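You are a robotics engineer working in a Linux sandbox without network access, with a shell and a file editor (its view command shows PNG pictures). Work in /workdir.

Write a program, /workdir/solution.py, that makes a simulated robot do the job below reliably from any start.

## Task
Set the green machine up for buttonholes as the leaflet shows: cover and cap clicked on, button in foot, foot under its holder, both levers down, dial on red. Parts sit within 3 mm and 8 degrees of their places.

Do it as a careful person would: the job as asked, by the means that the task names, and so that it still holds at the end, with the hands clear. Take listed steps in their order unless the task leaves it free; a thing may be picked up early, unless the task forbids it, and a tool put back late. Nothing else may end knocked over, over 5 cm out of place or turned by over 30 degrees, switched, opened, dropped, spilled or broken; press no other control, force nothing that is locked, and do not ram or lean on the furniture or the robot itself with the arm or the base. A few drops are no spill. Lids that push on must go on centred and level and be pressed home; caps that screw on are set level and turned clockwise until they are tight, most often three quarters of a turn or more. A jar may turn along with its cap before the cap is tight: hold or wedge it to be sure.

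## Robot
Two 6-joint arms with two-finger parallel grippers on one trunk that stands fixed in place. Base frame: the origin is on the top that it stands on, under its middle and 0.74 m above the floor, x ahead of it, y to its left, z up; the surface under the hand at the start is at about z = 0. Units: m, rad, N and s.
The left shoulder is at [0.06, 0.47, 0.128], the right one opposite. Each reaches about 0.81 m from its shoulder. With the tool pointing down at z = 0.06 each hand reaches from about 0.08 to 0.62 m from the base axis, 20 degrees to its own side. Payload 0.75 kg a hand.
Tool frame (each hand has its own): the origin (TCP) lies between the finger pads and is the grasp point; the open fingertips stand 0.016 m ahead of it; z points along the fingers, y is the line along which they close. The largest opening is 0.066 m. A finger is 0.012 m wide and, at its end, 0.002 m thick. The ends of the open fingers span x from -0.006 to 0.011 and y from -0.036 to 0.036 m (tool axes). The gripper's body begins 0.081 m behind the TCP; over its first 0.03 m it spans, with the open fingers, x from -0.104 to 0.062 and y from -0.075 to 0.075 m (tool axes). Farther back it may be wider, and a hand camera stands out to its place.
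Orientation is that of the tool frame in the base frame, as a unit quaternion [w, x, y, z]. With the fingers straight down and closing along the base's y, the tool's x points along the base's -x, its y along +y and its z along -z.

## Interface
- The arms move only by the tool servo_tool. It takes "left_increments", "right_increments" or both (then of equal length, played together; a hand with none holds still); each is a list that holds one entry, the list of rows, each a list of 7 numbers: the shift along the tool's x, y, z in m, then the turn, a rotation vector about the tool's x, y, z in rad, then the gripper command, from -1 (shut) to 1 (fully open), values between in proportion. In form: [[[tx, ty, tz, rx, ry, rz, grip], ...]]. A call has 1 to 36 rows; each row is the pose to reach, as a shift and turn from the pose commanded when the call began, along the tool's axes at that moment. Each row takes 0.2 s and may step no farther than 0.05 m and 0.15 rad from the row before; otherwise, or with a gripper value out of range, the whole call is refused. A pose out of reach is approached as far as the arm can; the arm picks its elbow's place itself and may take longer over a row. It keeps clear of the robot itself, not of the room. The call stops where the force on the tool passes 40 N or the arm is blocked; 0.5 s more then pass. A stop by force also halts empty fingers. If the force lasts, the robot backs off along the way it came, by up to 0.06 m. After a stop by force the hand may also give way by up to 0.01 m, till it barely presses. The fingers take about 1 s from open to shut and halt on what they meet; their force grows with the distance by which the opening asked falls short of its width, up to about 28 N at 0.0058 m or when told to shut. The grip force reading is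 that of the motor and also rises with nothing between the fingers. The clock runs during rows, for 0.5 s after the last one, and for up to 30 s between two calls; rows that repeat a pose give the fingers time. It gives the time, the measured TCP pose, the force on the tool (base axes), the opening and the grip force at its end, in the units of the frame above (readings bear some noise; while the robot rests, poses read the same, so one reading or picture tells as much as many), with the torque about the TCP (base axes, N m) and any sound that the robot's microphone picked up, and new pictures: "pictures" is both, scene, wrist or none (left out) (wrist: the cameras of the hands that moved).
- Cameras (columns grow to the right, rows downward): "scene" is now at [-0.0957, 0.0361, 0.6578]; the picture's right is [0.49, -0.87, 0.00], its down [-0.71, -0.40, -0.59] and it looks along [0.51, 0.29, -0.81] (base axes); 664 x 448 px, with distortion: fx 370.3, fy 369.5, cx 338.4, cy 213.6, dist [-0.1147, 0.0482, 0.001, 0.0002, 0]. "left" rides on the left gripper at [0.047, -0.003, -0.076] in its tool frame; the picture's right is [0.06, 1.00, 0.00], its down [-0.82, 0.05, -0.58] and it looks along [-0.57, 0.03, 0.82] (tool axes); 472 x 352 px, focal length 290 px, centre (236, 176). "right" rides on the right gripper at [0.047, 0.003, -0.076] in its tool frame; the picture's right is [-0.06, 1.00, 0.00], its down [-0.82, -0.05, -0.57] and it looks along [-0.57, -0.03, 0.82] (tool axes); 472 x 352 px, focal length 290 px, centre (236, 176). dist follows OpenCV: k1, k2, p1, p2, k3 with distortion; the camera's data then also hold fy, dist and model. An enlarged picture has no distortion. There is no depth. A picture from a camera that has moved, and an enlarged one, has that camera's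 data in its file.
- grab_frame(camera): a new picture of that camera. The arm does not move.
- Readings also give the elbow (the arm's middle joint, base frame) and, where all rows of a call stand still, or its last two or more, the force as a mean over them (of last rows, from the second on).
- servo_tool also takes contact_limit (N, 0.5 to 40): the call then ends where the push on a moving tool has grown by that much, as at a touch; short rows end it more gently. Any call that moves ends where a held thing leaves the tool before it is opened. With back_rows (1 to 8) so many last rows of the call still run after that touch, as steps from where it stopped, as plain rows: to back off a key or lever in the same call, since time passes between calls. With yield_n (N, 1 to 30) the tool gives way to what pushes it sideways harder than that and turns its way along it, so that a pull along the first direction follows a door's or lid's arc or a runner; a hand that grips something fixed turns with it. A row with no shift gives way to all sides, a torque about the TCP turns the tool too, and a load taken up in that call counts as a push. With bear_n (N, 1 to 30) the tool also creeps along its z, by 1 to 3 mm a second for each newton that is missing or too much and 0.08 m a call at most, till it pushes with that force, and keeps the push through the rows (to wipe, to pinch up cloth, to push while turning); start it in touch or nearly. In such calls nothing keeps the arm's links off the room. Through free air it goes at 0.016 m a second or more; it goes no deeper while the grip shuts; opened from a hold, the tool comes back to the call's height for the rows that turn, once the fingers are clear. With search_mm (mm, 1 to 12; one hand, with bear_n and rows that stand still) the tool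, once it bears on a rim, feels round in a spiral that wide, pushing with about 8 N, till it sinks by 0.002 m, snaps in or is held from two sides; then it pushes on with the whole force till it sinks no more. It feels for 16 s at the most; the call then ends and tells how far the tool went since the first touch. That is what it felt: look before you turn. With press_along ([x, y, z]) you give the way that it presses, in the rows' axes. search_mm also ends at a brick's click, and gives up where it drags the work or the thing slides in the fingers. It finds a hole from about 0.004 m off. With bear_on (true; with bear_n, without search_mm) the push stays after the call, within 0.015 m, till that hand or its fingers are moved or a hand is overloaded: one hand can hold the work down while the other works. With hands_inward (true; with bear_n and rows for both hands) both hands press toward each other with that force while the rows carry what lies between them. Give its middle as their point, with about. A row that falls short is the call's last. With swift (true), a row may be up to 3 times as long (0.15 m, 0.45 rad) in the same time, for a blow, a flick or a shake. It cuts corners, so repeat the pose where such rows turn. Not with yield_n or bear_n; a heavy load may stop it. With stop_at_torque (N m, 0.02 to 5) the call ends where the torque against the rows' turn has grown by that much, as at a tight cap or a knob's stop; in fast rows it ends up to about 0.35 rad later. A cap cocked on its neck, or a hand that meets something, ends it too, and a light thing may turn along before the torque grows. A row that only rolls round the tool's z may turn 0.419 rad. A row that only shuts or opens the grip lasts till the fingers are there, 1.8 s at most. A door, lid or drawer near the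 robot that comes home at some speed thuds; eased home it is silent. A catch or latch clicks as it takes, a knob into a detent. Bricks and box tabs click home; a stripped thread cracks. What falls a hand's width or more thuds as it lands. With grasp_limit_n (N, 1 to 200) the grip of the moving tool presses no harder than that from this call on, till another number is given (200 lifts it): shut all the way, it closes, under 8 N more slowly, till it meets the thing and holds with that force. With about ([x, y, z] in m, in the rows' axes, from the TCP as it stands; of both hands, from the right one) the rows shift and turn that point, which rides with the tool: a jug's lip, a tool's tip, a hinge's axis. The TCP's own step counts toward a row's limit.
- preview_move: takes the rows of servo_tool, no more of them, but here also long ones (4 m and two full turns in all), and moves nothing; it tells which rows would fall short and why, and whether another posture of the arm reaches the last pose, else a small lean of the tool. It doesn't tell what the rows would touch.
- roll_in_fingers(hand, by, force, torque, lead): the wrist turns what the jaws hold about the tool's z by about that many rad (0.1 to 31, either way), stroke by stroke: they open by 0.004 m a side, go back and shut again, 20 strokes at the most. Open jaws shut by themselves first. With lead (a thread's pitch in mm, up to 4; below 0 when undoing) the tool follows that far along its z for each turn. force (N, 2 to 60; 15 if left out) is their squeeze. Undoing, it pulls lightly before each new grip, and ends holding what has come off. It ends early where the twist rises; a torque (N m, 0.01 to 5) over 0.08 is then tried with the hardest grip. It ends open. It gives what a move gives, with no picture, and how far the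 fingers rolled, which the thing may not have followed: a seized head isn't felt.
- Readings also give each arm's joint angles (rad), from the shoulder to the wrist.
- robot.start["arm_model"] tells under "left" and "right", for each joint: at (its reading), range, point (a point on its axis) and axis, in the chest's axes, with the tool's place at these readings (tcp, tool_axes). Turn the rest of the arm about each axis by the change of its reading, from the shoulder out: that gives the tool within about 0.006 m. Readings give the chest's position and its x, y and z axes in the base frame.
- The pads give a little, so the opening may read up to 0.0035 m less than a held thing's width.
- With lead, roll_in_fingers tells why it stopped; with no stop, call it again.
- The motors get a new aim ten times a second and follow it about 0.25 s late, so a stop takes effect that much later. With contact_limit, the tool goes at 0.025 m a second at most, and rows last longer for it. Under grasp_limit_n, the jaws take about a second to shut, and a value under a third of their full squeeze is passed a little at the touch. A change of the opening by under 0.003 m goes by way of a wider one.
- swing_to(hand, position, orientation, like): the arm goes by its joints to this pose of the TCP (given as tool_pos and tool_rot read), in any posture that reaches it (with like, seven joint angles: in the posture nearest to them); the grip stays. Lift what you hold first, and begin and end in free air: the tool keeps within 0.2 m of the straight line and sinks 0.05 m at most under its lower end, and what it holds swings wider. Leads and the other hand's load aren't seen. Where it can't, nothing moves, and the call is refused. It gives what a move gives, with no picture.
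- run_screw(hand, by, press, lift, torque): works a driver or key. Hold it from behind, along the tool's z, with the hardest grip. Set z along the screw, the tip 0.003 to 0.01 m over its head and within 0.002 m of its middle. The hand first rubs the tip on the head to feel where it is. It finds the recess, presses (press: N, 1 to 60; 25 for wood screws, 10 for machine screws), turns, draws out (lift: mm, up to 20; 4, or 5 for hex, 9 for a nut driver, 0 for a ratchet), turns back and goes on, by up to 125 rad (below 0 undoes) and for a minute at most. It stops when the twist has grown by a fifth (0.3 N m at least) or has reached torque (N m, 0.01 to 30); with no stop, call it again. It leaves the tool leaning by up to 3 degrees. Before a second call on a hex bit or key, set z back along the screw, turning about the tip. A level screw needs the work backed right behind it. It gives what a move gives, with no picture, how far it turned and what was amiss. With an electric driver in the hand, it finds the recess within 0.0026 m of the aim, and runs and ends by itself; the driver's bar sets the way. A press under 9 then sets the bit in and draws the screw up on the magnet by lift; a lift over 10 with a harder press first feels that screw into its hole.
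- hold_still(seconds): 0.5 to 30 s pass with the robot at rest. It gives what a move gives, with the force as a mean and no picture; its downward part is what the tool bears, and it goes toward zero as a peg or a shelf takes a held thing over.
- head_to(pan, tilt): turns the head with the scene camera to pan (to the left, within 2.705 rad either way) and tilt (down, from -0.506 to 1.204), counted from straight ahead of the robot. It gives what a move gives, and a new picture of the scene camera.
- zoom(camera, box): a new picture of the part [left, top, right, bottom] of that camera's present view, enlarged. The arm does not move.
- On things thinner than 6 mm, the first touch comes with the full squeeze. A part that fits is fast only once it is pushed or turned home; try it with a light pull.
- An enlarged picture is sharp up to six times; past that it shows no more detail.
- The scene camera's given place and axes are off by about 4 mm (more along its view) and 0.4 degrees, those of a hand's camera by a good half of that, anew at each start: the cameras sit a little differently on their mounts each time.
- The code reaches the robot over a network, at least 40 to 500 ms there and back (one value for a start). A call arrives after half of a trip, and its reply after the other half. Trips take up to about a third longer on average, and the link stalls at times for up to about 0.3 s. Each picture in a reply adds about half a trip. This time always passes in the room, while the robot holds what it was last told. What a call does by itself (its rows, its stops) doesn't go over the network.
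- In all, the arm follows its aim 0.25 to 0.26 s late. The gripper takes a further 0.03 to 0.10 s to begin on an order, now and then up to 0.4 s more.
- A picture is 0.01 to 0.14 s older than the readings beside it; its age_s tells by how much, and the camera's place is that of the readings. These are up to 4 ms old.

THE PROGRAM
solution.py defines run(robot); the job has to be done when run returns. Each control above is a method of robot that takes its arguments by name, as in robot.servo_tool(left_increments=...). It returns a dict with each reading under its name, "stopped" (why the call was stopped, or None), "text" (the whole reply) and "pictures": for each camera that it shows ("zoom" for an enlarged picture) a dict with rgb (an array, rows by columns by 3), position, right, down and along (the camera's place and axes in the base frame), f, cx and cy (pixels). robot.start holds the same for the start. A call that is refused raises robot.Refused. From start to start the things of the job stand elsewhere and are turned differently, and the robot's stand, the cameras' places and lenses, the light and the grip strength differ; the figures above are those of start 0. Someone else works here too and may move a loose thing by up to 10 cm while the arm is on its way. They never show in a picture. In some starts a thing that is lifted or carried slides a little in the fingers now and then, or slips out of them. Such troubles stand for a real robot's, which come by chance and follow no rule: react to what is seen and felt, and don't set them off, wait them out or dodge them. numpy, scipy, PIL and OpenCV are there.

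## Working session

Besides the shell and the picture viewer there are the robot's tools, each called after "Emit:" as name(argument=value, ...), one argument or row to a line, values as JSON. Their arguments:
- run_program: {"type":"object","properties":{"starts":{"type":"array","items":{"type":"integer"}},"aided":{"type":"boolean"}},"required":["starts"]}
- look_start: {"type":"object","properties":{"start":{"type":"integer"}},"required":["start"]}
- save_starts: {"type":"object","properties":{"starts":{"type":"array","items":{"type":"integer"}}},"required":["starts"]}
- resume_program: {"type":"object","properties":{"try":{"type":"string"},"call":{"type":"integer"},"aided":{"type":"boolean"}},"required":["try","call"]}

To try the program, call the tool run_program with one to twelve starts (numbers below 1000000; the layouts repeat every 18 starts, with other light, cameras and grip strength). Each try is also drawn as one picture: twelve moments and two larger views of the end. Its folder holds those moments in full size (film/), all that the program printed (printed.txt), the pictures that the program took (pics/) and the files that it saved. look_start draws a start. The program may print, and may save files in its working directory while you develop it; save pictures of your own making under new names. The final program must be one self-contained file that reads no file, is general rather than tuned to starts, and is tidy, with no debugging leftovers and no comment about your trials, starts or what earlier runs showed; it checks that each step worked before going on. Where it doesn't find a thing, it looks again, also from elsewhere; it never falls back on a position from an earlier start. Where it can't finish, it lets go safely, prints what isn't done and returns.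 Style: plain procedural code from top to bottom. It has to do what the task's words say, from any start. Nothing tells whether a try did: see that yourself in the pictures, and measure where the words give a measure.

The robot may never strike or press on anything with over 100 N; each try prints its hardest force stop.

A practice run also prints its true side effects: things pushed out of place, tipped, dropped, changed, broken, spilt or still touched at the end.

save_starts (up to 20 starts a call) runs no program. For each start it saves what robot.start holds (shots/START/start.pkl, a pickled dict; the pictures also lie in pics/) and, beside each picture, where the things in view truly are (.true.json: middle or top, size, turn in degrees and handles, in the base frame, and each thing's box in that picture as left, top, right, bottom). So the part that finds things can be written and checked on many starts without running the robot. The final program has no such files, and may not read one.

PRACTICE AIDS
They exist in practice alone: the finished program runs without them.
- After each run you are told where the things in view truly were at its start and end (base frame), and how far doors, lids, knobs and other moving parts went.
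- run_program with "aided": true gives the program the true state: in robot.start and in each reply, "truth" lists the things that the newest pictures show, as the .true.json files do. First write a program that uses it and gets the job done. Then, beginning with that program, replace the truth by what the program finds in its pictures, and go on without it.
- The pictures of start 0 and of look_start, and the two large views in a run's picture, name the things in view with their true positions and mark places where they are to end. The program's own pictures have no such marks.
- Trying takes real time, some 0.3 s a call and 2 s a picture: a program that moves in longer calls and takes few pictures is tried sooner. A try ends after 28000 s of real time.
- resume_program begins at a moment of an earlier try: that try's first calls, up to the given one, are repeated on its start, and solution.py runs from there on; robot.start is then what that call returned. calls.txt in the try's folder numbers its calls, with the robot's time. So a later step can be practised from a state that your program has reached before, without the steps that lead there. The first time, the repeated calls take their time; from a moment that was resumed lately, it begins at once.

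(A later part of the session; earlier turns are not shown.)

```bash
cd /workdir; cat src/g_bulk.py src/h_move.py
```

```text
# ---------------------------------------------------------------- the robot's bulk
# It is made of balls: rows of centre and radius.

TIP = np.array([3.5, 0, 16]) * MM
WIDEST = 0.066


def finger_section(depth, gap, side):
    """A finger's least and greatest x and y, that many mm from its tip."""
    inner, outer = gap / MM / 2 + 0.098 * depth, gap / MM / 2 + min(2.8 + 0.39 * depth, 23)
    return (-1.3 - 0.36 * min(depth, 50), 8.3 + 0.21 * depth + 0.45 * np.clip(depth - 32, 0, 28)), (side * inner, side * outer)


def fingers(gap):
    """The fingers' edges as the hand's camera sees them, and their hulls."""
    edges, hulls = [], []
    for side in (1, -1):
        ((back, front), (inner, outer)), (x, y) = finger_section(0, gap, side), finger_section(30, gap, side)
        edges += [line((front, outer, 16), (x[1], y[1], -14), -X, ANY, DARK, 2), line((back, inner, 16), (x[0], y[0], -14), side * Y, ANY, DARK, 2),
                  line((back, inner, 16), (front, inner, 16), side * Y, ANY, DARK, 0.8)]
        hulls.append(np.array([(x, y, 16 - d) for d in (0, 32) for x in finger_section(d, gap, side)[0]
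                               for y in finger_section(d, gap, side)[1]] + [(-22, inner + side * 6, -46)]) * MM)
        hulls.append(np.array([(x, inner + side * y, z) for x, z in ((15, -16), (-14, -16), (-22, -50), (31, -44), (28, -62))
                               for y in (-z * 0.098 + 1, 15)]) * MM)
        hulls.append(np.array([(x, inner + side * y, z) for x, z in ((20, -44), (-22, -44), (28, -62)) for y in (15, 60)]) * MM)
    return {**model(edges), 'hulls': hulls}


def box_balls(low, high, radius):
    """Small balls along a box's edges and over its faces."""
    low, high = low + 0.7 * radius, np.maximum(high - 0.7 * radius, low + 0.7 * radius)
    steps = [np.linspace(a, b, int(np.ceil((b - a) / (2.2 * radius))) + 1) for a, b in zip(low, high)]
    points = np.array(np.meshgrid(*steps)).reshape(3, -1).T
    points = points[((points == low) | (points == high)).any(1)]
    return np.column_stack([points, np.full(len(points), radius)])


def finger_balls(gap):
    rows = []
    for side in (1, -1):
        for depth in (1.4, 3.5, 6.5, 10, 14, 19, 25, 32, 40, 50, 62, 74):
            (back, front), (inner, outer) = finger_section(depth, gap, side)
            radius = abs(outer - inner) / 2
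            rows += [(x, (inner + outer) / 2, 16 - depth, radius) for x in np.linspace(back + 0.8 * radius, front - 0.8 * radius, 4)]
    return np.array(rows) * MM


def part_balls(name):
    """Balls that stand for a held part."""
    rows = [box_balls(low, high, np.clip((high - low).min() / 1.4, 1.5 * MM, 3 * MM)) for low, high in SHAPES[name]['boxes']]
    for x, y, radius, low, high in SHAPES[name]['drums']:
        size = min(radius, (high - low) / 2, 4 * MM)
        heights = np.linspace(low + size, high - size, int((high - low) / size / 2) + 1)
        rows.append([(x + a, y + b, z, size) for z in heights for a, b, _ in around(12 if radius > size else 1, radius - size, 0)])
    return np.vstack(rows)


BODY = np.vstack([box_balls(*b, radius * MM) for b, radius in (
    (box((-14, 30), (-75, 75), (-92, -64)), 8), (box((-25, 28), (-30, 30), (-135, -90)), 10), (box((28, 62), (-9, 9), (-111, -76)), 6),
    (box((-108, -55), (-23, 23), (-138, -95)), 7), (box((-55, -25), (-15, 15), (-138, -115)), 8))]
    + [[(0, 0, -z * MM, 0.037) for z in (150, 175, 200)]])


def moved_balls(T, balls):
    return np.column_stack([apply(T, balls[:, :3]), balls[:, 3:]])


def arm_balls(hand, q):
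    """The upper arm and the forearm."""
    frames = links(hand, q)
    shoulder, elbow, wrist = (frames[k][:3, 3] for k in (1, 2, 4))
    points = np.vstack([np.linspace(shoulder, elbow, 7)[2:], np.linspace(elbow, wrist, 10)[1:]])
    return np.column_stack([points, np.r_[np.full(4, 0.055), 0.06, 0.05, 0.05, np.full(7, 0.036)]])


def distances(shape, points):
    """How far each point, given in the shape's frame, lies outside it."""
    out = np.full(len(points), 1.0)
    for low, high in shape['boxes']:
        d = np.maximum(low - points, points - high)
        out = np.minimum(out, np.sqrt((np.maximum(d, 0) ** 2).sum(1)) + np.minimum(d.max(1), 0))
    for x, y, radius, low, high in shape['drums']:
        a, b = np.hypot(points[:, 0] - x, points[:, 1] - y) - radius, np.maximum(low - points[:, 2], points[:, 2] - high)
        out = np.minimum(out, np.hypot(np.maximum(a, 0), np.maximum(b, 0)) + np.minimum(np.maximum(a, b), 0))
    return out


def room_for(balls, obstacles, table=0.0):
    """How far each ball is from the table and from the obstacles (pairs of shape and pose), up to 0.05 m."""
    room = np.minimum(balls[:, 2] - balls[:, 3] - table, 0.05)
    for shape, T in obstacles:
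        if 'bounds' not in shape:
            points = np.vstack(corners(shape))
            shape['bounds'] = points.min(0), points.max(0)
        points = (balls[:, :3] - T[:3, 3]) @ T[:3, :3]
        near = np.maximum(shape['bounds'][0] - points, points - shape['bounds'][1]).max(1) < balls[:, 3] + room
        if near.any():
            room[near] = np.minimum(room[near], distances(shape, points[near]) - balls[near, 3])
    return room


# The robot's own stands; the wall, and the space to the right of the machine, which holds other people's things.
SHAPES['stands'] = model([np.zeros((0, 16))], [box((-150, 0), (435, 505), (0, 70)), box((-150, 0), (-505, -435), (0, 70))],
                         [drum(r, 0, top, (60, y)) for y in (470, -470) for r, top in ((104, 12), (68, 85), (50, 160))]
                         + [drum(48, 0, 45), drum(28, 0, 700)])
SHAPES['others'] = model([np.zeros((0, 16))], [box((-190, 30), (-430, -245), (0, 20)), box((-55, 220), (-670, -280), (0, 110)),
                                               box((165, 500), (-730, -210), (0, 290)), box((390, 500), (-900, 900), (0, 900))])


# ---------------------------------------------------------------- moving the arms
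# An arm has three sets of joint angles: the commanded ones ('aim'), those that its motors read ('q'),
# and the true ones, which lie 'off' the read ones by what its camera has found out.

robot = None
arms = {}
things = {}
sounds = []

PLAY = np.array([3, 12, 7, 3, 4, 4]) * 0.001
OFF_DOUBT = np.r_[np.array([1.0, 1.2, 1.2, 2.0, 2.0, 2.0]) * DEG, 0.005, 0.005]
MOUNT = {'left': pose(np.array([46.93, -2.88, -75.5]) * MM, np.array([-28.03, -26.43, 83.61]) * DEG),
         'right': pose(np.array([46.92, 2.83, -75.8]) * MM, np.array([-26.85, -28.50, 90.23]) * DEG)}
PARKED = np.array([0, -0.4, 1.5, 0, 1.9, 0])


class Trouble(Exception):
    """A step that did not work."""


def tool_moves(hand, q):
    """How the tool's place and turn change with each joint."""
    twists = joint_twists(hand, q)
    return np.vstack([twists[:3] + np.cross(twists[3:].T, links(hand, q)[-1][:3, 3]).T, twists[3:]])


def take_readings(reply):
    for hand, arm in arms.items():
        if hand + '_joint angles' in reply:
            q = np.delete(reply[hand + '_joint angles'], 2) * MIRROR[hand]
            T, turn = links(hand, q)[-1], Rotation.from_quat(np.roll(reply[hand + '_tool_rot'], -1)).as_matrix()
            weights = np.repeat([10, 1.3], 3)
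            moves = tool_moves(hand, q) * weights[:, None]
            miss = np.r_[reply[hand + '_tool_pos'] - T[:3, 3], turn_of(turn @ T[:3, :3].T)] * weights
            arm['q'] = q + np.linalg.solve(moves.T @ moves + np.eye(6), moves.T @ miss)
            arm['gap'] = reply[hand + '_finger_gap']
    return reply


def sag(q):
    """How far the read angles hang from the commanded ones under the arm's weight, and how its friction grows with it."""
    lever = 0.61 * np.sin(q[1] + ELBOW_SET) + 0.39 * np.sin(q[1] + q[2])
    lever += 0.09 * (np.sin(q[1] + q[2]) * np.cos(q[4]) + np.cos(q[1] + q[2]) * np.cos(q[3]) * np.sin(q[4]))
    return np.array([0, 25 * lever - 3, 2, 0, 1, 0]) * 0.001, np.array([1, 0.33 + abs(lever), 1, 1, 1, 1])


def lag_of(hand):
    """How far friction holds the read angles back now."""
    hang, growth = sag(arms[hand]['q'])
    return (arms[hand]['q'] - arms[hand]['aim'] - hang) / growth


def aim_for(q, lag):
    hang, growth = sag(q)
    return q - hang - growth * lag


def true_joints(hand, q=None):
    return np.r_[arms[hand]['q'] if q is None else q, 0, 0] + arms[hand]['off']


def tool_pose(hand):
    return links(hand, true_joints(hand))[-1]


def solve(hand, T, spare=0.05):
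    """The read angles at which the tool truly has this pose; None if they are out of range."""
    off = arms[hand]['off']
    q = joints_for(hand, shifted(T, -np.r_[off[6:], 0]))
    if q is not None:
        q = q - off[:6]
        if (q > JOINT_LOW + spare).all() and (q < JOINT_HIGH - spare).all() and q[4] > 0.3 and abs(q[3]) < 2.7:
            return q
    return None


def command(hand, aims, **options):
    """Sends the commanded angles row by row. Gives why it stopped, or None."""
    arm, reply = arms[hand], {'stopped': None}
    aims = [a + (b - a) * (k + 1) / count for a, b in zip([arm['aim']] + aims, aims)
            for count in [steps_between(hand, a, b, 0.043)] for k in range(count)]
    while len(aims) and not reply['stopped']:
        start, rows = inv(links(hand, arm['aim'])[-1]), []
        for aim in aims[:36]:
            step = start @ links(hand, aim)[-1]
            rows.append([*step[:3, 3].tolist(), *turn_of(step).tolist(), float(arm['grip'])])
            if np.linalg.norm(rows[-1][3:6]) > 2.6:
                break
        reply = take_readings(robot.servo_tool(**{hand + '_increments': [rows]}, **options))
        sounds.append(reply['text'])
        arm['aim'], aims = arm['q'] if reply['stopped'] else aims[len(rows) - 1], aims[len(rows):]
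    return reply['stopped']


def follow(hand, path, learn=True, **options):
    """Leads the read angles along a path; each joint's command runs ahead by what its friction holds it back."""
    arm = arms[hand]
    lag = lag_of(hand)
    turned_at, before, way, aims = arm['q'].copy(), arm['q'], np.zeros(6), []
    busy = np.abs(np.array(path) - before).max(0) > 0.0003
    for q in path:
        new_way = np.where(busy & (np.abs(q - before) > 1e-6), np.sign(q - before), way)
        turned_at = np.where(new_way != way, before, turned_at)
        new_lag = np.where(new_way > 0, arm['behind'], np.where(new_way < 0, arm['ahead'], lag))
        if not aims and np.abs(new_lag - lag).max() > 0.003:
            aims.append(aim_for(before, new_lag))
        before, way, lag = q, new_way, new_lag
        aims.append(aim_for(q, lag))
    stopped = command(hand, aims + aims[-1:], **options)
    if learn and not stopped:
        stuck = (arm['q'] - turned_at) * way < 0.0004
        seen = np.clip(lag_of(hand) - 0.15 * PLAY * way * stuck, -0.05, 0.05)
        arm['behind'] = np.where(way > 0, seen, np.where(way < 0, np.minimum(arm['behind'], seen - 0.5 * PLAY), arm['behind']))
        arm['ahead'] = np.where(way < 0, seen, np.where(way > 0, np.maximum(arm['ahead'], seen + 0.5 * PLAY), arm['ahead']))
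    return stopped


def gap_between(A, B):
    """How far two poses are apart: distance and angle."""
    return np.linalg.norm(A[:3, 3] - B[:3, 3]), np.linalg.norm(turn_of(inv(A) @ B))


def line_to(hand, T, step, start=None):
    """The read angles along a straight line of the tool; None if a part of it is out of range."""
    start = tool_pose(hand) if start is None else start
    far, angle = gap_between(start, T)
    count, turn = int(max(far / step, angle / (4 * step), 0.01)) + 1, turn_of(T @ inv(start))
    path = [solve(hand, shifted(turned(start, turn * k, start[:3, 3]), (T - start)[:3, 3] * k), 0.02) for k in np.arange(count + 1) / count]
    if any(q is None for q in path) or np.abs(np.diff(path, axis=0)).max() > 0.5:
        return None
    return path[1:]


def glide(hand, T, speed=0.05, **options):
    path = line_to(hand, T, speed * 0.2)
    if path is None:
        raise Trouble('a straight move is out of reach')
    return follow(hand, path, **options)


def trim(hand, T, point):
    """Corrects a small sideways miss of a point of the tool with the joints that have least friction."""
    arm, now = arms[hand], tool_pose(hand)
    weights, costs = np.array([5, 5, 0.5, 0.1, 0.1, 0.15]), np.array([0.6, 30, 30, 0.15, 0.15, 0.15])
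    moves = tool_moves(hand, true_joints(hand))
    moves[:3] += np.cross(moves[3:].T, now[:3, :3] @ point).T
    moves *= weights[:, None]
    miss = np.r_[apply(T - now, point), turn_of(T @ inv(now))] * weights
    step = np.linalg.solve(moves.T @ moves + np.diag(costs ** 2), moves.T @ miss)
    way, lag, before = np.sign(step) * (np.abs(step) > 0.0005), lag_of(hand), arm['q']
    slack = lag - np.where(way > 0, np.minimum(arm['behind'], lag), np.where(way < 0, np.maximum(arm['ahead'], lag), lag))
    command(hand, [arm['aim'] + step * np.abs(way) + slack] * 2)
    seen = lag_of(hand) - 0.2 * PLAY * way * ((arm['q'] - before) * way < 0.0004)
    arm['behind'] = np.where(way > 0, 0.4 * arm['behind'] + 0.6 * seen, arm['behind'])
    arm['ahead'] = np.where(way < 0, 0.4 * arm['ahead'] + 0.6 * seen, arm['ahead'])


def settle(hand, T, within=0.0006, point=TIP, height=0.0015):
    """Brings a point of the tool to its place in free air and corrects what the soft joints leave."""
    for k in range(6):
        miss = apply(T - tool_pose(hand), point)
        if k < 3 and (np.hypot(*miss[:2]) > 0.003 or abs(miss[2]) > height or gap_between(tool_pose(hand), T)[1] > 1.5 * DEG):
            if glide(hand, T):
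                raise Trouble('the hand met something')
        elif within < np.hypot(*miss[:2]) < 0.005:
            trim(hand, T, point)
        else:
            break


def dip_step(hand, point, depth):
    """The turn of the shoulder alone that lowers a point of the tool by depth, and how far it takes it sideways."""
    twist = joint_twists(hand, true_joints(hand))[:, 1]
    motion = twist[:3] + np.cross(twist[3:], apply(tool_pose(hand), point))
    return np.eye(6)[1] * depth / -motion[2], motion * (1, 1, 0) * depth / -motion[2]


def dip(hand, point, depth):
    """Lowers the tool a little with one joint, which keeps its line best."""
    step, count = dip_step(hand, point, depth)[0], int(depth / 0.002) + 1
    return follow(hand, [arms[hand]['q'] + step * (k + 1) / count for k in range(count)], learn=False)


def set_gap(hand, gap, **options):
    arms[hand]['grip'] = float(np.clip(2 * gap / WIDEST - 1, -1, 1))
    command(hand, [arms[hand]['aim']], **options)


# ---------------------------------------------------------------- finding a free way

def hand_balls(hand, gap=None):
    arm = arms[hand]
    rows = [BODY, finger_balls(arm['gap'] if gap is None else gap)]
    return np.vstack(rows + ([moved_balls(arm['hold'], part_balls(arm['load']))] if arm['load'] else []))


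def obstacles(but=()):
    held = [arm['load'] for arm in arms.values()]
    return [(SHAPES[name], T) for name, T in things.items() if name not in but and name not in held]


def off_segment(points, a, b):
    share = np.clip((points - a) @ (b - a) / ((b - a) @ (b - a)), 0, 1)
    return np.linalg.norm(points - a - np.outer(share, b - a), axis=1)


def room_at(hand, q, balls, around_it, table=0.0):
    """How far each ball of the hand, and last the arm as a whole, is from anything else."""
    frames = links(hand, true_joints(hand, q))
    shoulder, elbow, wrist = (frames[k][:3, 3] for k in (1, 2, 4))
    balls = moved_balls(frames[-1], balls)
    arm = arm_balls(hand, true_joints(hand, q))
    room = room_for(np.vstack([balls, arm[3:]]), around_it, table)
    body = balls[balls[:, 3] < 0.03]
    own = min((off_segment(body[:, :3], shoulder, elbow) - body[:, 3]).min() - 0.03,
              (off_segment(body[:, :3], elbow, wrist + 0.2 * (elbow - wrist)) - body[:, 3]).min() - 0.02)
    return np.r_[room[:len(balls)], min(room[len(balls):].min(), own)]


def steps_between(hand, a, b, step):
    middle = links(hand, (a + b) / 2)[-1]
    far, angle = np.add(gap_between(links(hand, a)[-1], middle), gap_between(middle, links(hand, b)[-1]))
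    return int(max(far / step, angle / (3.3 * step), np.abs(b - a).max() / (4 * step))) + 1


def route(hand, goal, margin=0.022):
    """Waypoints of joint angles that lead to the goal clear of everything."""
    start, balls, around_it = arms[hand]['q'], hand_balls(hand), obstacles()
    ends = [(links(hand, q)[-1], room_at(hand, q, balls, around_it).min()) for q in (start, goal)]

    def free(a, b):
        count = steps_between(hand, a, b, 0.015)
        for k in sorted(range(1, count + 1), key=lambda k: -(k & -k)):
            q = a + (b - a) * k / count
            T = links(hand, q)[-1]
            need = min([margin] + [room - 0.002 + 0.12 * np.dot(gap_between(T, end), (1, 0.15)) for end, room in ends])
            if room_at(hand, q, balls, around_it).min() < need:
                return False
        return True

    if free(start, goal):
        return [goal]
    for lift in (0.03, 0.06, 0.1, 0.15, 0.2):
        top = max(T[2, 3] for T, _ in ends) + lift - 0.03
        over = [solve(hand, shifted(links(hand, true_joints(hand, q))[-1], Z * max(0.01, top - T[2, 3]))) for q, (T, _) in zip((start, goal), ends)]
        way = [q for q in over if q is not None and min(np.abs(q - start).max(), np.abs(q - goal).max()) < 1.5] + [goal]
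        if len(way) > 1 and all(free(a, b) for a, b in zip([start] + way, way)):
            return way
    chance, trees = np.random.default_rng(len(sounds)), [[[start]], [[goal]]]
    low, high = np.minimum(start, goal), np.maximum(start, goal)
    for k in range(1500):
        wide = 0.3 + k / 600
        q = chance.uniform(np.maximum(low - wide, np.maximum(JOINT_LOW + 0.05, [-9, -9, -9, -2.7, 0.3, -9])), np.minimum(high + wide, JOINT_HIGH - 0.05))
        mine, other = (min(tree, key=lambda way: np.abs(way[-1] - q).sum()) for tree in (trees[k % 2], trees[1 - k % 2]))
        q = mine[-1] + (q - mine[-1]) * min(1, chance.choice([0.15, 0.4, 1.0]) / np.abs(q - mine[-1]).max())
        if free(mine[-1], q):
            trees[k % 2].append(mine + [q])
            if free(q, other[-1]):
                way = (mine + [q] + other[::-1])[::-1 if k % 2 else 1]
                short = [start]
                while len(way) > 1:
                    way = way[next((i for i in range(len(way) - 1, 1, -1) if free(way[0], way[i])), 1):]
                    short.append(way[0])
                return short[1:]
    raise Trouble('no free way for the %s arm' % hand)


def travel(hand, goal):
    """Moves the arm through free air to these read angles."""
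    step = 0.028 if arms[hand]['load'] else 0.036
    way = [arms[hand]['q']] + route(hand, goal)
    marks = np.cumsum([0] + [steps_between(hand, a, b, step) for a, b in zip(way, way[1:])])
    shares = np.r_[0.4, np.arange(1.1, marks[-1] - 1.2), marks[-1] - 0.7, marks[-1] - 0.2, marks[-1]] if marks[-1] > 2 else np.arange(1, 4) * marks[-1] / 3
    if follow(hand, list(np.array([np.interp(shares, marks, angles) for angles in np.transpose(way)]).T)):
        raise Trouble('the %s arm met something on its way' % hand)
    if np.abs(arms[hand]['q'] - goal).max() > 0.08:
        raise Trouble('the %s arm fell short of its goal' % hand)


def go(hand, T):
    """Moves the tool through free air to a pose, once the other arm is out of the way."""
    other, goal = OTHER[hand], solve(hand, T, 0.02)
    if goal is None:
        raise Trouble('a pose is out of reach')
    if abs(tool_pose(other)[1, 3]) < 0.3 or abs(links(other, arms[other]['q'])[4][1, 3]) < 0.3:
        travel(other, PARKED)
    travel(hand, goal)
```

```bash
cd /workdir; cat src/i_look.py src/j_plan.py
```

```text
# ---------------------------------------------------------------- looking

def aim_view(hand, view):
    arm = arms[hand]
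    view['camera'] = tool_pose(hand) @ arm['mount']
    view['screens'] = obstacles(('stands', 'others'))
    if arm['load']:
        view['screens'].append((SHAPES[arm['load']], tool_pose(hand) @ arm['hold']))


def hand_view(hand, picture=None):
    """A picture of the hand's camera, with the fingers masked."""
    view = make_view(picture or take_readings(robot.grab_frame(camera=hand))['pictures'][hand], np.eye(4))
    aim_view(hand, view)
    view['mask'] = covered(view, [(fingers(arms[hand]['gap']), tool_pose(hand))])
    return view


def start_up(given):
    """Takes the first readings and finds how each hand's camera sits, from the fingers that it sees."""
    global robot
    robot = given
    things.clear()
    things['stands'] = np.eye(4)
    for hand in OTHER:
        arms[hand] = {'off': np.zeros(8), 'doubt': np.diag(OFF_DOUBT ** 2), 'behind': -PLAY, 'ahead': PLAY, 'load': None}
    take_readings(robot.start)
    for hand, arm in arms.items():
        arm.update(aim=arm['q'], seen_at=arm['q'], grip=min(1.0, 2 * arm['gap'] / WIDEST - 1), mount=MOUNT[hand])
        view = make_view(robot.start['pictures'].get(hand) or robot.grab_frame(camera=hand)['pictures'][hand], MOUNT[hand])
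        T, met = fit(view, fingers(arm['gap']), np.eye(4), freedoms(MOUNT[hand][:3, 3], 0.002, 0.004), 14)[:2]
        if met > 0.6:
            arm['mount'] = inv(T) @ MOUNT[hand]


def sight(hand, view, name, own=np.zeros((6, 0)), least=0.5, turns=0):
    """Fits a thing that may be off by its own freedoms, and turned any way if turns are to be tried.
    If it shows, both its pose and the arm's true angles are put right."""
    arm, shape, T = arms[hand], SHAPES[name], things[name]
    middle = outline(view, shape, T)[0]
    if len(middle) < 10:
        return 0.0
    since = min(np.abs(arm['q'] - arm['seen_at']).max(), 1.0)
    for drift in (0.04 + 0.12 * since, 0.7):
        root = np.linalg.cholesky(arm['doubt'] + np.diag((OFF_DOUBT * drift) ** 2))
        free = np.hstack([-np.hstack([joint_twists(hand, true_joints(hand)), np.eye(6)[:, :2]]) @ root, own])
        reach = np.clip(3 * np.linalg.norm(pixel_motion(view, middle.mean(0, keepdims=True), free)[0], 2), 10, 110)
        found, met, x, doubt = fit(view, shape, T, free, reach, spread(view, shape, T, free), 4)
        if turns and met > 0.2:
            T = T @ pose(turn=Z * yaw_of(inv(found) @ best_turn(view, shape, found, turns)[0]))
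            found, met, x, doubt = refine([view], shape, T, free, x)
        if met >= least:
            seen = inv(view['camera']) @ found
            arm.update(off=arm['off'] + root @ x[:8], doubt=root @ doubt[:8, :8] @ root.T, seen_at=arm['q'])
            things[name] = displaced(T, own @ x[8:])
            nudge(hand, things[name] @ inv(seen) @ inv(arm['mount']))
            aim_view(hand, view)
            break
    return met


def nudge(hand, T):
    """Takes this for the tool's true pose."""
    for _ in range(2):
        now = tool_pose(hand)
        miss = np.r_[(T - now)[:3, 3], turn_of(T @ inv(now))]
        arms[hand]['off'] = arms[hand]['off'] + np.r_[np.linalg.solve(tool_moves(hand, true_joints(hand)), miss), 0, 0]


def scene_view(pan=0.45, tilt=0.98):
    picture = take_readings(robot.head_to(pan=pan, tilt=tilt))['pictures']['scene']
    return make_view(picture, camera_of(picture))


def enlarged(wide, place, f=1150):
    """The part of the scene camera's view round a place, enlarged."""
    size = np.array(wide['rgb'].shape[1::-1])
    part = np.round(size * wide['f'] / f)
    low = np.clip(project(wide, place) - part / 2, 0, size - part).astype(int)
    picture = robot.zoom(camera='scene', box=[*low.tolist(), *(low + part).astype(int).tolist()])['pictures']['zoom']
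    return make_view(picture, camera_of(picture))


def table_view(wide, more=()):
    return stitched(wide, [enlarged(wide, (x, y, 0)) for x, y in ((0.12, 0.1), (0.14, 0.38), (0.38, 0.14), (0.38, 0.42))] + list(more))


def find_fixtures():
    """Finds the machine and the leaflet. Gives a sharp view of the table."""
    for pan, tilt in ((0.45, 0.98), (0.3, 0.85), (0.6, 0.8)):
        wide = scene_view(pan, tilt)
        machine, met = seek_fixture(wide, 'machine', (0.2, 0.46), (-0.1, 0.21))
        if met > 0.45:
            break
    else:
        raise Trouble('the machine was not found')
    view = table_view(wide, [enlarged(wide, apply(machine, (0.06, -0.075, 0.15)), 950)])
    things['machine'] = fit(cropped(view, SHAPES['machine'], machine, 30), SHAPES['machine'], machine, level_freedoms(machine, 0.004, 0.02), 16)[0]
    things['others'] = things['machine']
    things.update({name: things['machine'] @ control_pose(name, 0) for name in ('lifter', 'trip', 'dial')})
    wide.update(mask=covered(wide, [(SHAPES['machine'], things['machine'])], 2), cache={})
    leaflet, met = seek_fixture(wide, 'leaflet', (0.45, 0.71), (0.1, 0.46), LEAFLET_SLANT)
    if met > 0.45:
        things['leaflet'] = leaflet
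    return view


def find_parts(view, names):
    for name in [name for name in PARTS if name in names]:
        T, met = seek(view, name, {other: T for other, T in things.items() if other not in ('stands', 'others')})
        if met > SURE.get(name, 0.47):
            things[name] = T
    if 'rest' not in things and 'felt' in things and 'button' in things:
        x, y, _ = (things['felt'] - things['button'])[:3, 3]
        things['rest'] = pose(things['felt'][:3, 3] * (1, 1, 0), Z * np.arctan2(-x, y))


# ---------------------------------------------------------------- choosing grips and places

# Where the fingertips take a part, and how wide it is there (mm).
GRIPS = {'basket': ((0, 0, 8), 35), 'bobbin': ((0, 0, 8.5), 20), 'cover': ((-16.2, 0, 5.5), 26.2), 'cam': ((0, 0, 8.5), 35.4),
         'spindle': ((0, 0, 14), 26), 'felt': ((0, 0, -0.5), 28), 'reel': ((0, 0, 36), 29.4), 'cap': ((0, 0, 6), 16.2),
         'foot': ((-57, 0, 3.5), 21), 'button': ((0, 0, 0.8), 20)}
OTHER_GRIPS = {'foot': [((-18, 0, 0.8), 21), ((26, 0, 0.8), 21)], 'spindle': [((0, 0, 72), 5.4)]}
KEYED = ('basket', 'cover', 'cam', 'foot')
FLAT_SIDED = ('cover', 'foot')

# A part's place on the machine, the heights above it at which it enters and is let go, and from where it comes (mm).
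SEATS = {'basket': ((0, 0, FLOOR), 4.4, 0, (-15, 0, 42)), 'bobbin': ((0, 0, FLOOR + 1.5), 12.5, 5.5, (-15, 0, 42)),
         'cover': ((0, 0, BED - 2.6), 2.7, 0, (-25, 0, 22)), 'cam': ((45.2, -96.1, TOP + 0.3), 10, 0, (0, 0, 30)),
         'spindle': ((47, -190, TOP - 12.5), 12.5, 0, (0, 0, 35)), 'felt': ((47, -190, TOP + 8.1), 69.4, 0, (0, 0, 90)),
         'reel': ((47, -190, TOP + 12.1), 65.4, 0, (0, 0, 85)), 'cap': ((47, -190, TOP + 66.1), 11.4, 0, (0, 0, 32)),
         'foot': ((72, 0, BED), 0.5, 0, (0, 65, 5)), 'button': ((121.5, 0, BED + 2.9), 3.9, 3.5, (0, 15, 28))}

# The hands, headings and leans with which a part can be put on the machine, the best first.
AT_WELL = [('left', 180, -35), ('left', 180, -30), ('left', 180, -40)]
ON_TOP = [('right', heading, lean) for lean in (-25, -32) for heading in (-135, -150, -120, -165, -105, 180, -90)]
PLACINGS = {'basket': AT_WELL, 'bobbin': AT_WELL, 'cover': AT_WELL, 'foot': [('left', 180, -42), ('left', 180, -47)],
            'cam': [('left', heading, lean) for lean in (-35, -42) for heading in (120, 135, 105, 150, 90, 165, 75)] + ON_TOP,
            'spindle': ON_TOP, 'felt': ON_TOP, 'reel': ON_TOP, 'cap': ON_TOP,
            'button': [('left', heading, lean) for lean in (-35, -32, -29, -26) for heading in (60, 65, 70, 75, 80)]}
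BENEATH = {'bobbin': ['basket'], 'felt': ['spindle'], 'button': ['foot']}
HOVER, SPARE_GAP = 0.05, 0.013


def seat_of(name):
    return things['machine'] @ pose(np.array(SEATS[name][0]) * MM)


def tip_pose(point, heading, lean):
    """The tool's pose with the lowest part of the fingertips at a point (mm, degrees)."""
    tip = TIP + X * 2.5 * MM * np.clip(lean / 25, -1, 1)
    return pose(np.array(point) * MM, tool_axes(heading * DEG, lean * DEG)) @ pose(-tip)


def heading_of(T):
    return np.arctan2(-T[0, 1], T[1, 1])


def backed(T, by=HOVER):
    return T @ pose(-Z * by)


def leeway(hand, poses, gap, but=()):
    """How much more room than it needs the empty hand has at these poses; the need grows from the fingertips backward."""
    qs = [solve(hand, T, 0.1) for T in poses]
    if any(q is None or q[2] < 0.5 for q in qs) or np.abs(np.diff(qs + qs[:1], axis=0)[:-1]).max(initial=0) > 0.9:
        return -1.0
    balls, around_it = np.vstack([BODY, finger_balls(gap)]), obstacles(but)
    need = np.r_[np.clip(0.14 * (0.01 - balls[:, 2]), 0, 0.01), 0.01]
    return min((room_at(hand, q, balls, around_it, -0.007) - need).min() for q in qs)


def pick_room(hand, name, grasp, width, but=()):
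    return leeway(hand, [grasp, backed(grasp, 0.02), backed(grasp), shifted(grasp, 0.03 * Z)], width + SPARE_GAP, (name, *but))


def placings(name):
    """Those of a part's placings for which there is most room now."""
    (point, width), (_, entry, release, away), found = GRIPS[name], SEATS[name], []
    for hand, heading, lean in PLACINGS[name]:
        T = seat_of(name) @ tip_pose(point, heading, lean)
        poses = [shifted(T, things['machine'][:3, :3] @ by * MM) for by in (Z * release, Z * entry, np.array(away))]
        found.append((min(leeway(hand, poses, (width + 4) * MM, [name] + BENEATH.get(name, [])), 0), (hand, heading, lean)))
    least = max(max(room for room, _ in found) - 0.0012, -0.008)
    return [way for room, way in found if room >= least]


def best_pick(name, place, grips, but=()):
    """Of these grips (hand, heading on the part, lean, point, width), the best at a place; with its worth."""
    best = (-1.0, None)
    for rank, (hand, heading, lean, point, width) in enumerate(grips):
        grasp = place @ tip_pose(point, heading, lean)
        room = pick_room(hand, name, grasp, width * MM, but)
        if room > -0.001:
            q = solve(hand, grasp)
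            worth = 1 + min(room, 0.004) * 150 - 0.3 * rank / len(grips) - 0.1 * abs(q[3]) - 0.04 * np.abs(q - arms[hand]['q']).sum()
            pick = {'hand': hand, 'grasp': grasp, 'point': np.array(point) * MM, 'width': width * MM, 'grip': grips[rank]}
            best = max(best, (worth, pick), key=lambda find: find[0])
    return best


def fitting_grips(name):
    """The grips on a part with which it can be put on the machine."""
    ways = placings(name)
    if not ways:
        raise Trouble('no room to put the %s on the machine' % name)
    if name not in KEYED:
        ways = [(hand, heading, lean) for hand, lean in dict.fromkeys(way[::2] for way in ways) for heading in range(0, 360, 15)]
    return [way + GRIPS[name] for way in ways]


def free_places(name, near):
    """Poses at which a part could stand on the table, clear of the rest, the nearest to a point first."""
    places, around_it = np.mgrid[0.1:0.42:0.03, -0.15:0.46:0.03, 0:1].reshape(3, -1).T, obstacles([name])
    places = places[room_for(np.column_stack([places + 0.005 * Z, np.zeros(len(places))]), around_it, -1) > 0.045]
    for place in places[np.argsort(np.linalg.norm(places - near, axis=1))]:
        for turn in (0, -45, 45, -90, 90) if name in KEYED else (0,):
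            T = pose(place, Z * turn * DEG)
            if room_for(moved_balls(T, part_balls(name)), around_it, -1).min() > 0.02:
                yield T


def stand_for(name, hand, hold, width, then):
    """Where a part that is held so can be put down and, if grips are given, be taken again with one of them."""
    near = (0.25, 0.36, 0) if not then else (0.19, -0.03, 0) if 'right' in (hand, then[0][0]) else (0.22, 0.2, 0)
    for _, T in zip(range(120), free_places(name, near)):
        turns = [T] if name in KEYED else [T @ pose(turn=Z * a * DEG) for a in range(0, 360, 30)]
        room, T = max(((min(pick_room(hand, name, turn @ inv(hold), width), 0.002), turn) for turn in turns), key=lambda find: find[0])
        if room > 0 and (not then or best_pick(name, T, then)[0] > 0.9):
            return T
    return None


def plan_pick(name, then):
    """A grip for a part: one of the wanted ones if it can be had, else one from which they can be reached."""
    pick = best_pick(name, things[name], then)[1]
    if pick:
        return {**pick, 'fits': True}
    for spot_on_it in [GRIPS[name]] + OTHER_GRIPS.get(name, []):
        for hand in OTHER:
            grips = [(hand, heading, lean, *spot_on_it) for lean in (-12, 0, -25, 15, -38, 30)
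                     for heading in ((0, 180) if name in FLAT_SIDED else range(0, 360, 20))]
            while pick := best_pick(name, things[name], grips)[1]:
                if stand_for(name, hand, inv(pick['grasp']) @ things[name], pick['width'], then) is not None:
                    return {**pick, 'fits': False}
                grips = [grip for grip in grips if grip[2] != pick['grip'][2]]
    return None
```

```bash
cd /workdir; cat src/k_hands.py src/l_controls.py dev/t.py dev/base3.py
```

```text
# ---------------------------------------------------------------- taking a part

def part_pose(hand):
    return tool_pose(hand) @ arms[hand]['hold']


def get_bearings(hand):
    """Finds out how the arm's true angles lie off the read ones, by looking at the machine."""
    views = {'left': [((-75, 45, 150), 140, -25), ((-45, 70, 200), -55, 20), ((-75, -10, 140), 180, -40)],
             'right': [((-85, -190, 200), -140, -35), ((-70, -170, 270), 50, 20), ((20, -170, 310), -135, -25)]}
    found = 0
    for place, heading, lean in views[hand]:
        T = things['machine'] @ pose(np.array(place) * MM, tool_axes(heading * DEG, lean * DEG))
        if solve(hand, T) is not None:
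            go(hand, T)
            found += sight(hand, hand_view(hand), 'machine') >= 0.5
    if not found:
        raise Trouble('the %s hand did not see the machine' % hand)


def spot(hand, name):
    """Looks at a loose part from near by and puts its pose right. Tells whether it is there."""
    own = level_freedoms(things[name], 0.003, 0.06 if SYMMETRY.get(name, 1) else 0)
    return sight(hand, hand_view(hand), name, own, 0.5, 72 if name in ('basket', 'cam', 'bobbin', 'button') else 0) >= 0.5


def feel(hand, view):
    """Finds how the part lies in the fingers. Tells whether it is still there."""
    arm, tool = arms[hand], tool_pose(hand)
    name, T = arm['load'], part_pose(hand)
    if arm['gap'] < arm['width'] * 0.5:
        return False
    pivot = apply(tool, TIP - 0.003 * Z)
    spin = freedoms(T[:3, 3], 0, (0, 0, 0.03 if SYMMETRY.get(name, 1) else 0), T[:3, :3])
    free = np.hstack([freedoms(pivot, (0.001, 0.0005, 0.001), (0.01, 0.02, 0.005), tool[:3, :3]), spin])
    found, met = fit(view, SHAPES[name], T, free, 10)[:2]
    if met < 0.6:
        turns = [(turned(T, tool[:3, 1] * a * DEG, pivot), np.zeros(free.shape[1])) for a in range(-40, 41, 5)]
        wide = fit(view, SHAPES[name], T, free * 3, 30, turns, 6)[:2]
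        found, met = wide if wide[1] > met + 0.08 else (found, met)
    if met > 0.4:
        arm['hold'] = inv(tool) @ found
    aim_view(hand, view)
    return met


def follow_part(name, grasp, before):
    """A grip that was planned for a part at another pose."""
    return things[name] @ inv(before) @ grasp if name in KEYED else shifted(grasp, (things[name] - before)[:3, 3])


def take(name, then):
    """Takes a part and lifts it. Gives the hand, and whether it holds the part with one of the wanted grips."""
    for _ in range(6):
        pick = plan_pick(name, then)
        if pick is None:
            raise Trouble('no room to take the ' + name)
        hand, grasp, width = pick['hand'], pick['grasp'], pick['width']
        arm, planned = arms[hand], things[name]
        arm['grip'] = 2 * (width + SPARE_GAP) / WIDEST - 1
        go(hand, backed(grasp))
        if not spot(hand, name):
            raise Trouble('the %s is not where it was' % name)
        moved_to = follow_part(name, grasp, planned)
        if np.dot(gap_between(moved_to, grasp), (1, 0.05)) > 0.02 or pick_room(hand, name, moved_to, width) < -0.003:
            continue
        glide(hand, backed(moved_to, 0.022))
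        spot(hand, name)
        grasp = follow_part(name, grasp, planned)
        settle(hand, backed(grasp, 0.012), 0.001)
        glide(hand, grasp, 0.03)
        settle(hand, grasp, 0.001)
        hold = inv(tool_pose(hand)) @ things[name]
        set_gap(hand, 0)
        if abs(arm['gap'] - width + 0.001) < 0.003:
            arm.update(load=name, width=width, hold=shifted(hold, -Y * apply(hold, pick['point'])[1]))
            glide(hand, shifted(tool_pose(hand), 0.03 * Z))
            feel(hand, hand_view(hand))
            return hand, pick['fits']
        set_gap(hand, width + SPARE_GAP)
        glide(hand, backed(grasp))
    raise Trouble('the %s could not be taken' % name)


# ---------------------------------------------------------------- putting it down

def let_go(hand, wider):
    """Opens the fingers and draws them back."""
    arm = arms[hand]
    things[arm['load']] = part_pose(hand)
    set_gap(hand, arm['width'] + wider)
    arm['load'] = None
    start = tool_pose(hand)
    follow(hand, line_to(hand, backed(start, 0.01), 0.004) + line_to(hand, backed(start, 0.045), 0.01, backed(start, 0.01)))


def put_down(hand, then):
    """Stands the held part on the table, where it can be taken with one of those grips."""
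    arm = arms[hand]
    name = arm['load']
    place = stand_for(name, hand, arm['hold'], arm['width'], then)
    if place is None:
        raise Trouble('no room to put the %s down' % name)
    go(hand, shifted(place, 0.03 * Z) @ inv(arm['hold']))
    feel(hand, hand_view(hand))
    settle(hand, shifted(place, 0.005 * Z) @ inv(arm['hold']), 0.003)
    dip(hand, arm['hold'][:3, 3], part_pose(hand)[2, 3] + 0.002)
    report('stood', hand, place)
    let_go(hand, SPARE_GAP)
    things[name] = pose(things[name][:3, 3] * (1, 1, 0), Z * yaw_of(things[name]))
    if not spot(hand, name):
        raise Trouble('the %s does not stand where it was put' % name)


def fetch(name):
    """Takes a part so that it can be put on the machine. Gives the hand."""
    for _ in range(4):
        then = fitting_grips(name)
        hand, fits = take(name, then)
        if fits:
            return hand
        put_down(hand, then)
    raise Trouble('no fitting grip on the ' + name)


def seat_for(hand):
    """The held part's seat; a round part is turned as suits the hand."""
    arm = arms[hand]
    name, seat = arm['load'], seat_of(arm['load'])
    if name in KEYED:
        return seat
    lean = np.degrees(np.arcsin(-arm['hold'][0, 2]))
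    ways = sorted((way for way in placings(name) if way[0] == hand), key=lambda way: max(abs(way[2] - lean), 1.5))
    if not ways:
        raise Trouble('no room to put the %s on the machine' % name)
    return seat @ pose(turn=Z * (ways[0][1] * DEG - heading_of(inv(arm['hold']))))


def look_round(hand):
    view = hand_view(hand)
    feel(hand, view)
    sight(hand, view, 'machine')


def stir(hand, seat, radius, push):
    """Leads the part round in a widening spiral while it bears down."""
    arm = arms[hand]
    start = shifted(tool_pose(hand), -Z * push)
    start[:2, 3] += (seat - part_pose(hand))[:2, 3]
    shares = np.r_[np.linspace(0.15, 1, 24), np.linspace(0.9, 0, 8)]
    path = [solve(hand, shifted(start, radius * share * np.array([np.cos(k * 0.8), np.sin(k * 0.8), 0])), 0) for k, share in enumerate(shares)]
    follow(hand, [q for q in path if q is not None], learn=False)


def put_on(hand):
    """Puts the held part on its place on the machine."""
    arm = arms[hand]
    name, seat = arm['load'], seat_for(hand)
    entry, release, away = (np.array(value) * MM for value in SEATS[name][1:])
    away = things['machine'][:3, :3] @ away

    def tool_at(by):
        return shifted(seat, by) @ inv(arm['hold'])

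    def height():
        return (part_pose(hand) - seat)[2, 3]

    if seat[2, 3] > 0.2:
        away = away - unit(tool_at(0)[:3, 2] * (1, 1, 0)) * (0.055 if name == 'cam' else 0.04)
    go(hand, tool_at(away))
    look_round(hand)
    if name == 'foot':
        settle(hand, tool_at(away * (1, 1, 0) + 0.004 * Z), 0.002)
    else:
        glide(hand, tool_at(Z * max(entry + 0.009, 0.022 if name == 'basket' else 0)))
    for attempt in range(4):
        glide(hand, tool_at(Z * (entry + 0.003)), 0.025)
        look_round(hand)
        point, goal = arm['hold'][:3, 3], max(release, entry - 0.006)
        settle(hand, tool_at(Z * (entry + 0.003) - dip_step(hand, point, height() - entry)[1]), 0.0005, point, 0.002)
        report('over', hand, seat)
        dip(hand, point, height() - goal + (0.002 if name != 'button' else 0))
        report('down', hand, seat)
        if height() > goal + 0.0012 and name not in ('foot', 'button'):
            stir(hand, seat, 0.003, 0.005)
            report('stirred', hand, seat)
        if height() < goal + 0.0015 or name in ('foot', 'button'):
            break
        glide(hand, tool_at(Z * (entry + 0.008)), 0.025)
    else:
        look_round(hand)
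        raise Trouble('the %s did not go on' % name)
    if goal > release:
        glide(hand, tool_at(Z * (release - 0.003)), 0.03, learn=False)
        report('home', hand, seat)
    extra(hand, seat)
    let_go(hand, 0.005)
    things[name] = seat
    if name in ('cam', 'spindle', 'felt', 'reel'):
        edges = SHAPES[name]['edges'][:56 if name == 'cam' else None]
        SHAPES['machine'] = {**SHAPES['machine'], 'edges': np.vstack([SHAPES['machine']['edges'], moved(edges, inv(things['machine']) @ seat)])}


# ---------------------------------------------------------------- the levers and the dial

def read_control(hand, name):
    """Looks how far a control has gone, as a share of its way; None if it does not show."""
    view = hand_view(hand)
    sight(hand, view, 'machine')
    view['screens'] = [(shape, T) for shape, T in view['screens'] if shape is not SHAPES[name]]
    best = (0.0, None)
    for share in np.linspace(0, 1, 21):
        T = things['machine'] @ control_pose(name, share)
        way = things['machine'] @ control_pose(name, share + 0.025) @ inv(T)
        free = np.column_stack([np.r_[way[:3, 3], turn_of(way)], freedoms(T[:3, 3], 0.0005, 0)])
        _, met, x, _ = refine([view], SHAPES[name], T, free, None, (4, 3, 2))
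        best = max(best, (met, share + 0.025 * x[0]), key=lambda find: find[0])
    report_control(name, best)
    if best[0] < 0.45:
        return None
    things[name] = things['machine'] @ control_pose(name, best[1])
    return best[1]


def best_hold(name, holds, gap, shares):
    """Of these hands and tool poses on a control, that with most room all along the control's way."""
    def room(hand, hold):
        poses = [things['machine'] @ control_pose(name, share) @ hold for share in shares]
        poses = [backed(poses[0])] + poses + [backed(poses[-1])]
        return min(leeway(hand, poses, gap, [name]), 0.001)

    hand, hold = max(holds, key=lambda way: room(*way))
    if room(hand, hold) < -0.004:
        raise Trouble('no room to work the ' + name)
    return hand, hold


def sweep(hand, name, hold, first, last, count):
    """Leads the tool along with a control."""
    path = [solve(hand, things['machine'] @ control_pose(name, share) @ hold, 0) for share in np.linspace(first, last, count)]
    follow(hand, [q for q in path if q is not None], learn=False)


def work(name, holds, gap, first_over, more_over):
    """Brings a control to its end: the fingers go to it, lead it along, draw back, and the camera checks it."""
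    share = 0.0
    for attempt in range(4):
        hand, hold = best_hold(name, holds, gap, np.linspace(share, 1, 5))
        arms[hand]['grip'] = 2 * gap / WIDEST - 1
        go(hand, backed(things[name] @ hold, 0.045))
        share = read_control(hand, name) or share
        settle(hand, backed(things[name] @ hold, 0.018), 0.001)
        glide(hand, things[name] @ hold, 0.025, learn=False)
        look_round_control(hand, name)
        if name == 'dial':
            set_gap(hand, 0)
        sweep(hand, name, hold, share, 1 + first_over + attempt * more_over, 24)
        look_round_control(hand, name)
        if name == 'dial':
            set_gap(hand, gap)
        end = things['machine'] @ control_pose(name, 1) @ hold
        glide(hand, end, 0.025, learn=False)
        glide(hand, backed(end, 0.045))
        things[name] = things['machine'] @ control_pose(name, 1)
        seen = read_control(hand, name)
        if seen is not None and seen > 0.96:
            return
        share = seen or 0.0
    raise Trouble('the %s did not reach its end' % name)


def facing(roll, heading=0, pitch=0):
    """Tool axes that point at the machine's front, the camera on top and then rolled clockwise by roll (degrees)."""
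    return (pose(turn=Z * heading * DEG) @ pose(turn=Y * pitch * DEG) @ pose(turn=X * roll * DEG))[:3, :3] @ tool_axes(np.pi, -np.pi / 2)


def lower_lifter():
    gap = 0.024
    holds = [(hand, pose(np.array([2, -40, 10.2]) * MM, facing(90 * side - 8, heading, 3)) @ pose(-TIP - Y * side * -gap / 2))
             for side in (-1, 1) for hand, heading in (('right', 0), ('right', -5), ('left', -12))]
    work('lifter', holds, gap, 0.18, 0.12)


def lower_trip():
    holds = [('left', tip_pose((78, 36, 139.5), heading, lean)) for lean in (-45, -38, -55) for heading in (100, 110, 90, 125)]
    holds += [('left', tip_pose((78, 36, 139.5), heading, lean)) for lean in (30, 20) for heading in (-80, -65, -90)]
    work('trip', holds, 0.0, 0.25, 0.2)


def turn_dial():
    holds = [('right', pose((0.01, 0, 0), facing(roll)) @ pose(-TIP * Z)) for roll in (0, 180)]
    work('dial', holds, 0.024, 0.02, 0.03)
def look_round_control(hand, name):
    keep = things[name]; read_control(hand, name); things[name] = keep; dbg('   lag', lag_of(hand) * 1000, 'gap', arms[hand]['gap'])
def extra(hand, seat):
    arm = arms[hand]; name = arm['load']
    look_round(hand); report('seen', hand, seat)
    if name in ('cover', 'cap'):
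        for d in (0.006, 0.012, 0.018, 0.026):
            if any('snap' in s or 'click' in s for s in sounds[-3:]): break
            glide(hand, shifted(seat, -Z * d) @ inv(arm['hold']), 0.02, learn=False); report(f'press {d}', hand, seat)
        look_round(hand)
        glide(hand, tool_pose(hand), learn=False)
def run(given):
  try:
    start_up(given)
    find_parts(find_fixtures(), PARTS)
    dbg('found', [n for n in PARTS if n not in things], show(things['machine']))
    k = int(round(things['basket'][0, 3] * 100))
    todo = ['cam', 'spindle', 'felt', 'reel', 'cap'] if k in (6, 7, 19, 20) else ['cover', 'foot', 'lifter', 'button', 'trip', 'dial']
    get_bearings('left'); get_bearings('right')
    for name in todo:
        dbg('==', name)
        try:
            if name in GRIPS:
                hand = fetch(name); put_on(hand)
                view = hand_view(hand); sight(hand, view, 'machine'); dbg('  end', tr(name), 'seat', seat_of(name)[:3, 3] * 1000)
            else: {'lifter': lower_lifter, 'trip': lower_trip, 'dial': turn_dial}[name]()
        except Trouble as e:
            dbg('TROUBLE', e)
            for hand, arm in arms.items():
                if arm['load']: let_go(hand, 0.01)
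  except Exception: dbg(traceback.format_exc())
  finally: done()


import pickle, time, traceback
np.set_printoptions(suppress=True, precision=1, linewidth=200)
LOG = []
TRUTH = {}
NAMES={'basket':'black bobbin basket','bobbin':'plastic bobbin','cover':'smoked well cover','cam':'yellow buttonhole cam','spindle':'long spool spindle','felt':'red felt washer','reel':'silk reel','cap':'reel cap','foot':'grey sliding foot','button':'coat button'}
NPIC = [0]
def dbg(*a): print(*a)
_command = command
def command(hand, aims, **options):
    q0 = arms[hand]['q']
    r = _command(hand, aims, **options)
    LOG.append(dict(kind='cmd', hand=hand, q0=q0, aims=np.array(aims), q=arms[hand]['q'], stopped=r, gap=arms[hand]['gap'], text=sounds[-1], options=options))
    odd = [l for l in sounds[-1].split('\n') if not l.startswith(('t:', 'left', 'right', 'chest', 'head'))and 'truth' not in l]
    if odd: dbg('    !', ' | '.join(odd)[:300])
    return r
_hand_view = hand_view
def hand_view(hand, picture=None):
    reply = take_readings(robot.grab_frame(camera=hand))
    picture = reply['pictures'][hand]
    ok, jpg = cv2.imencode('.png', picture['rgb'])
    truth = reply.get('truth') or []
    truth = truth if isinstance(truth, dict) else {t['name']: t for t in truth}
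    TRUTH.update(truth)
    LOG.append(dict(kind='pic', n=NPIC[0], hand=hand, png=jpg, pic={k: v for k, v in picture.items() if k != 'rgb'}, arm={k: v for k, v in arms[hand].items()}, things=dict(things), truth=truth, t=reply.get('t')))
    NPIC[0] += 1
    return _hand_view(hand, picture)
def after(hand):
    e = next(e for e in LOG[::-1] if e['kind'] == 'pic'); e['arm2'] = dict(arms[hand]); e['things2'] = dict(things)
def tr(name):
    t = TRUTH.get(NAMES.get(name))
    return '' if not t else f"truth {np.array(t['centre'][:2])*1000} z{t['foot_top_z'][0]*1000:.0f} yaw{t['yaw']+90:.0f} tilt{t['tilt']}"
_sight = sight
def sight(hand, view, name, *a, **k):
    T0 = tool_pose(hand); P0 = things[name]
    m = _sight(hand, view, name, *a, **k); after(hand)
    dbg(f'  #{NPIC[0]-1} sight {name} {m:.2f} tool {(apply(tool_pose(hand)-T0,TIP))*1000} {np.degrees(gap_between(T0,tool_pose(hand))[1]):.1f}', '' if name == 'machine' else f'at {things[name][:3,3]*1000} {np.degrees(yaw_of(things[name])):.0f} {tr(name)}')
    return m
_feel = feel
def feel(hand, view):
    h0 = arms[hand]['hold']; m = _feel(hand, view); after(hand); h = arms[hand]['hold']; P = part_pose(hand)
    dbg(f"  #{NPIC[0]-1} feel {float(m):.2f} gap {arms[hand]['gap']*1000:.1f} d {(h-h0)[:3,3]*1000} {np.degrees(turn_of(h@inv(h0)))} at {P[:3,3]*1000} yaw{np.degrees(yaw_of(P)):.0f} tilt{np.degrees(np.arccos(min(1,P[2,2]))):.1f} {tr(arms[hand]['load'])}")
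    return m
def report(what, hand, seat):
    P = inv(seat) @ part_pose(hand)
    dbg(f"  {what} {(part_pose(hand)-seat)[:3,3]*1000} {np.degrees(turn_of(P))} lag {lag_of(hand)*1000}")
def show(T): return f"{(T[:3,3]*1000).round(1)} {np.degrees(turn_of(T)).round(1)}"
def done(): pickle.dump(LOG, open('log.pkl', 'wb'))
def report_control(name, best):
    full = {'lifter': 'cream lifter lever', 'trip': 'red trip lever', 'dial': 'green pattern dial'}[name]
    dbg(f"  #{NPIC[0]-1} control {name} met {best[0]:.2f} share {best[1]} truth {TRUTH.get(full, {}).get('now')}")
```

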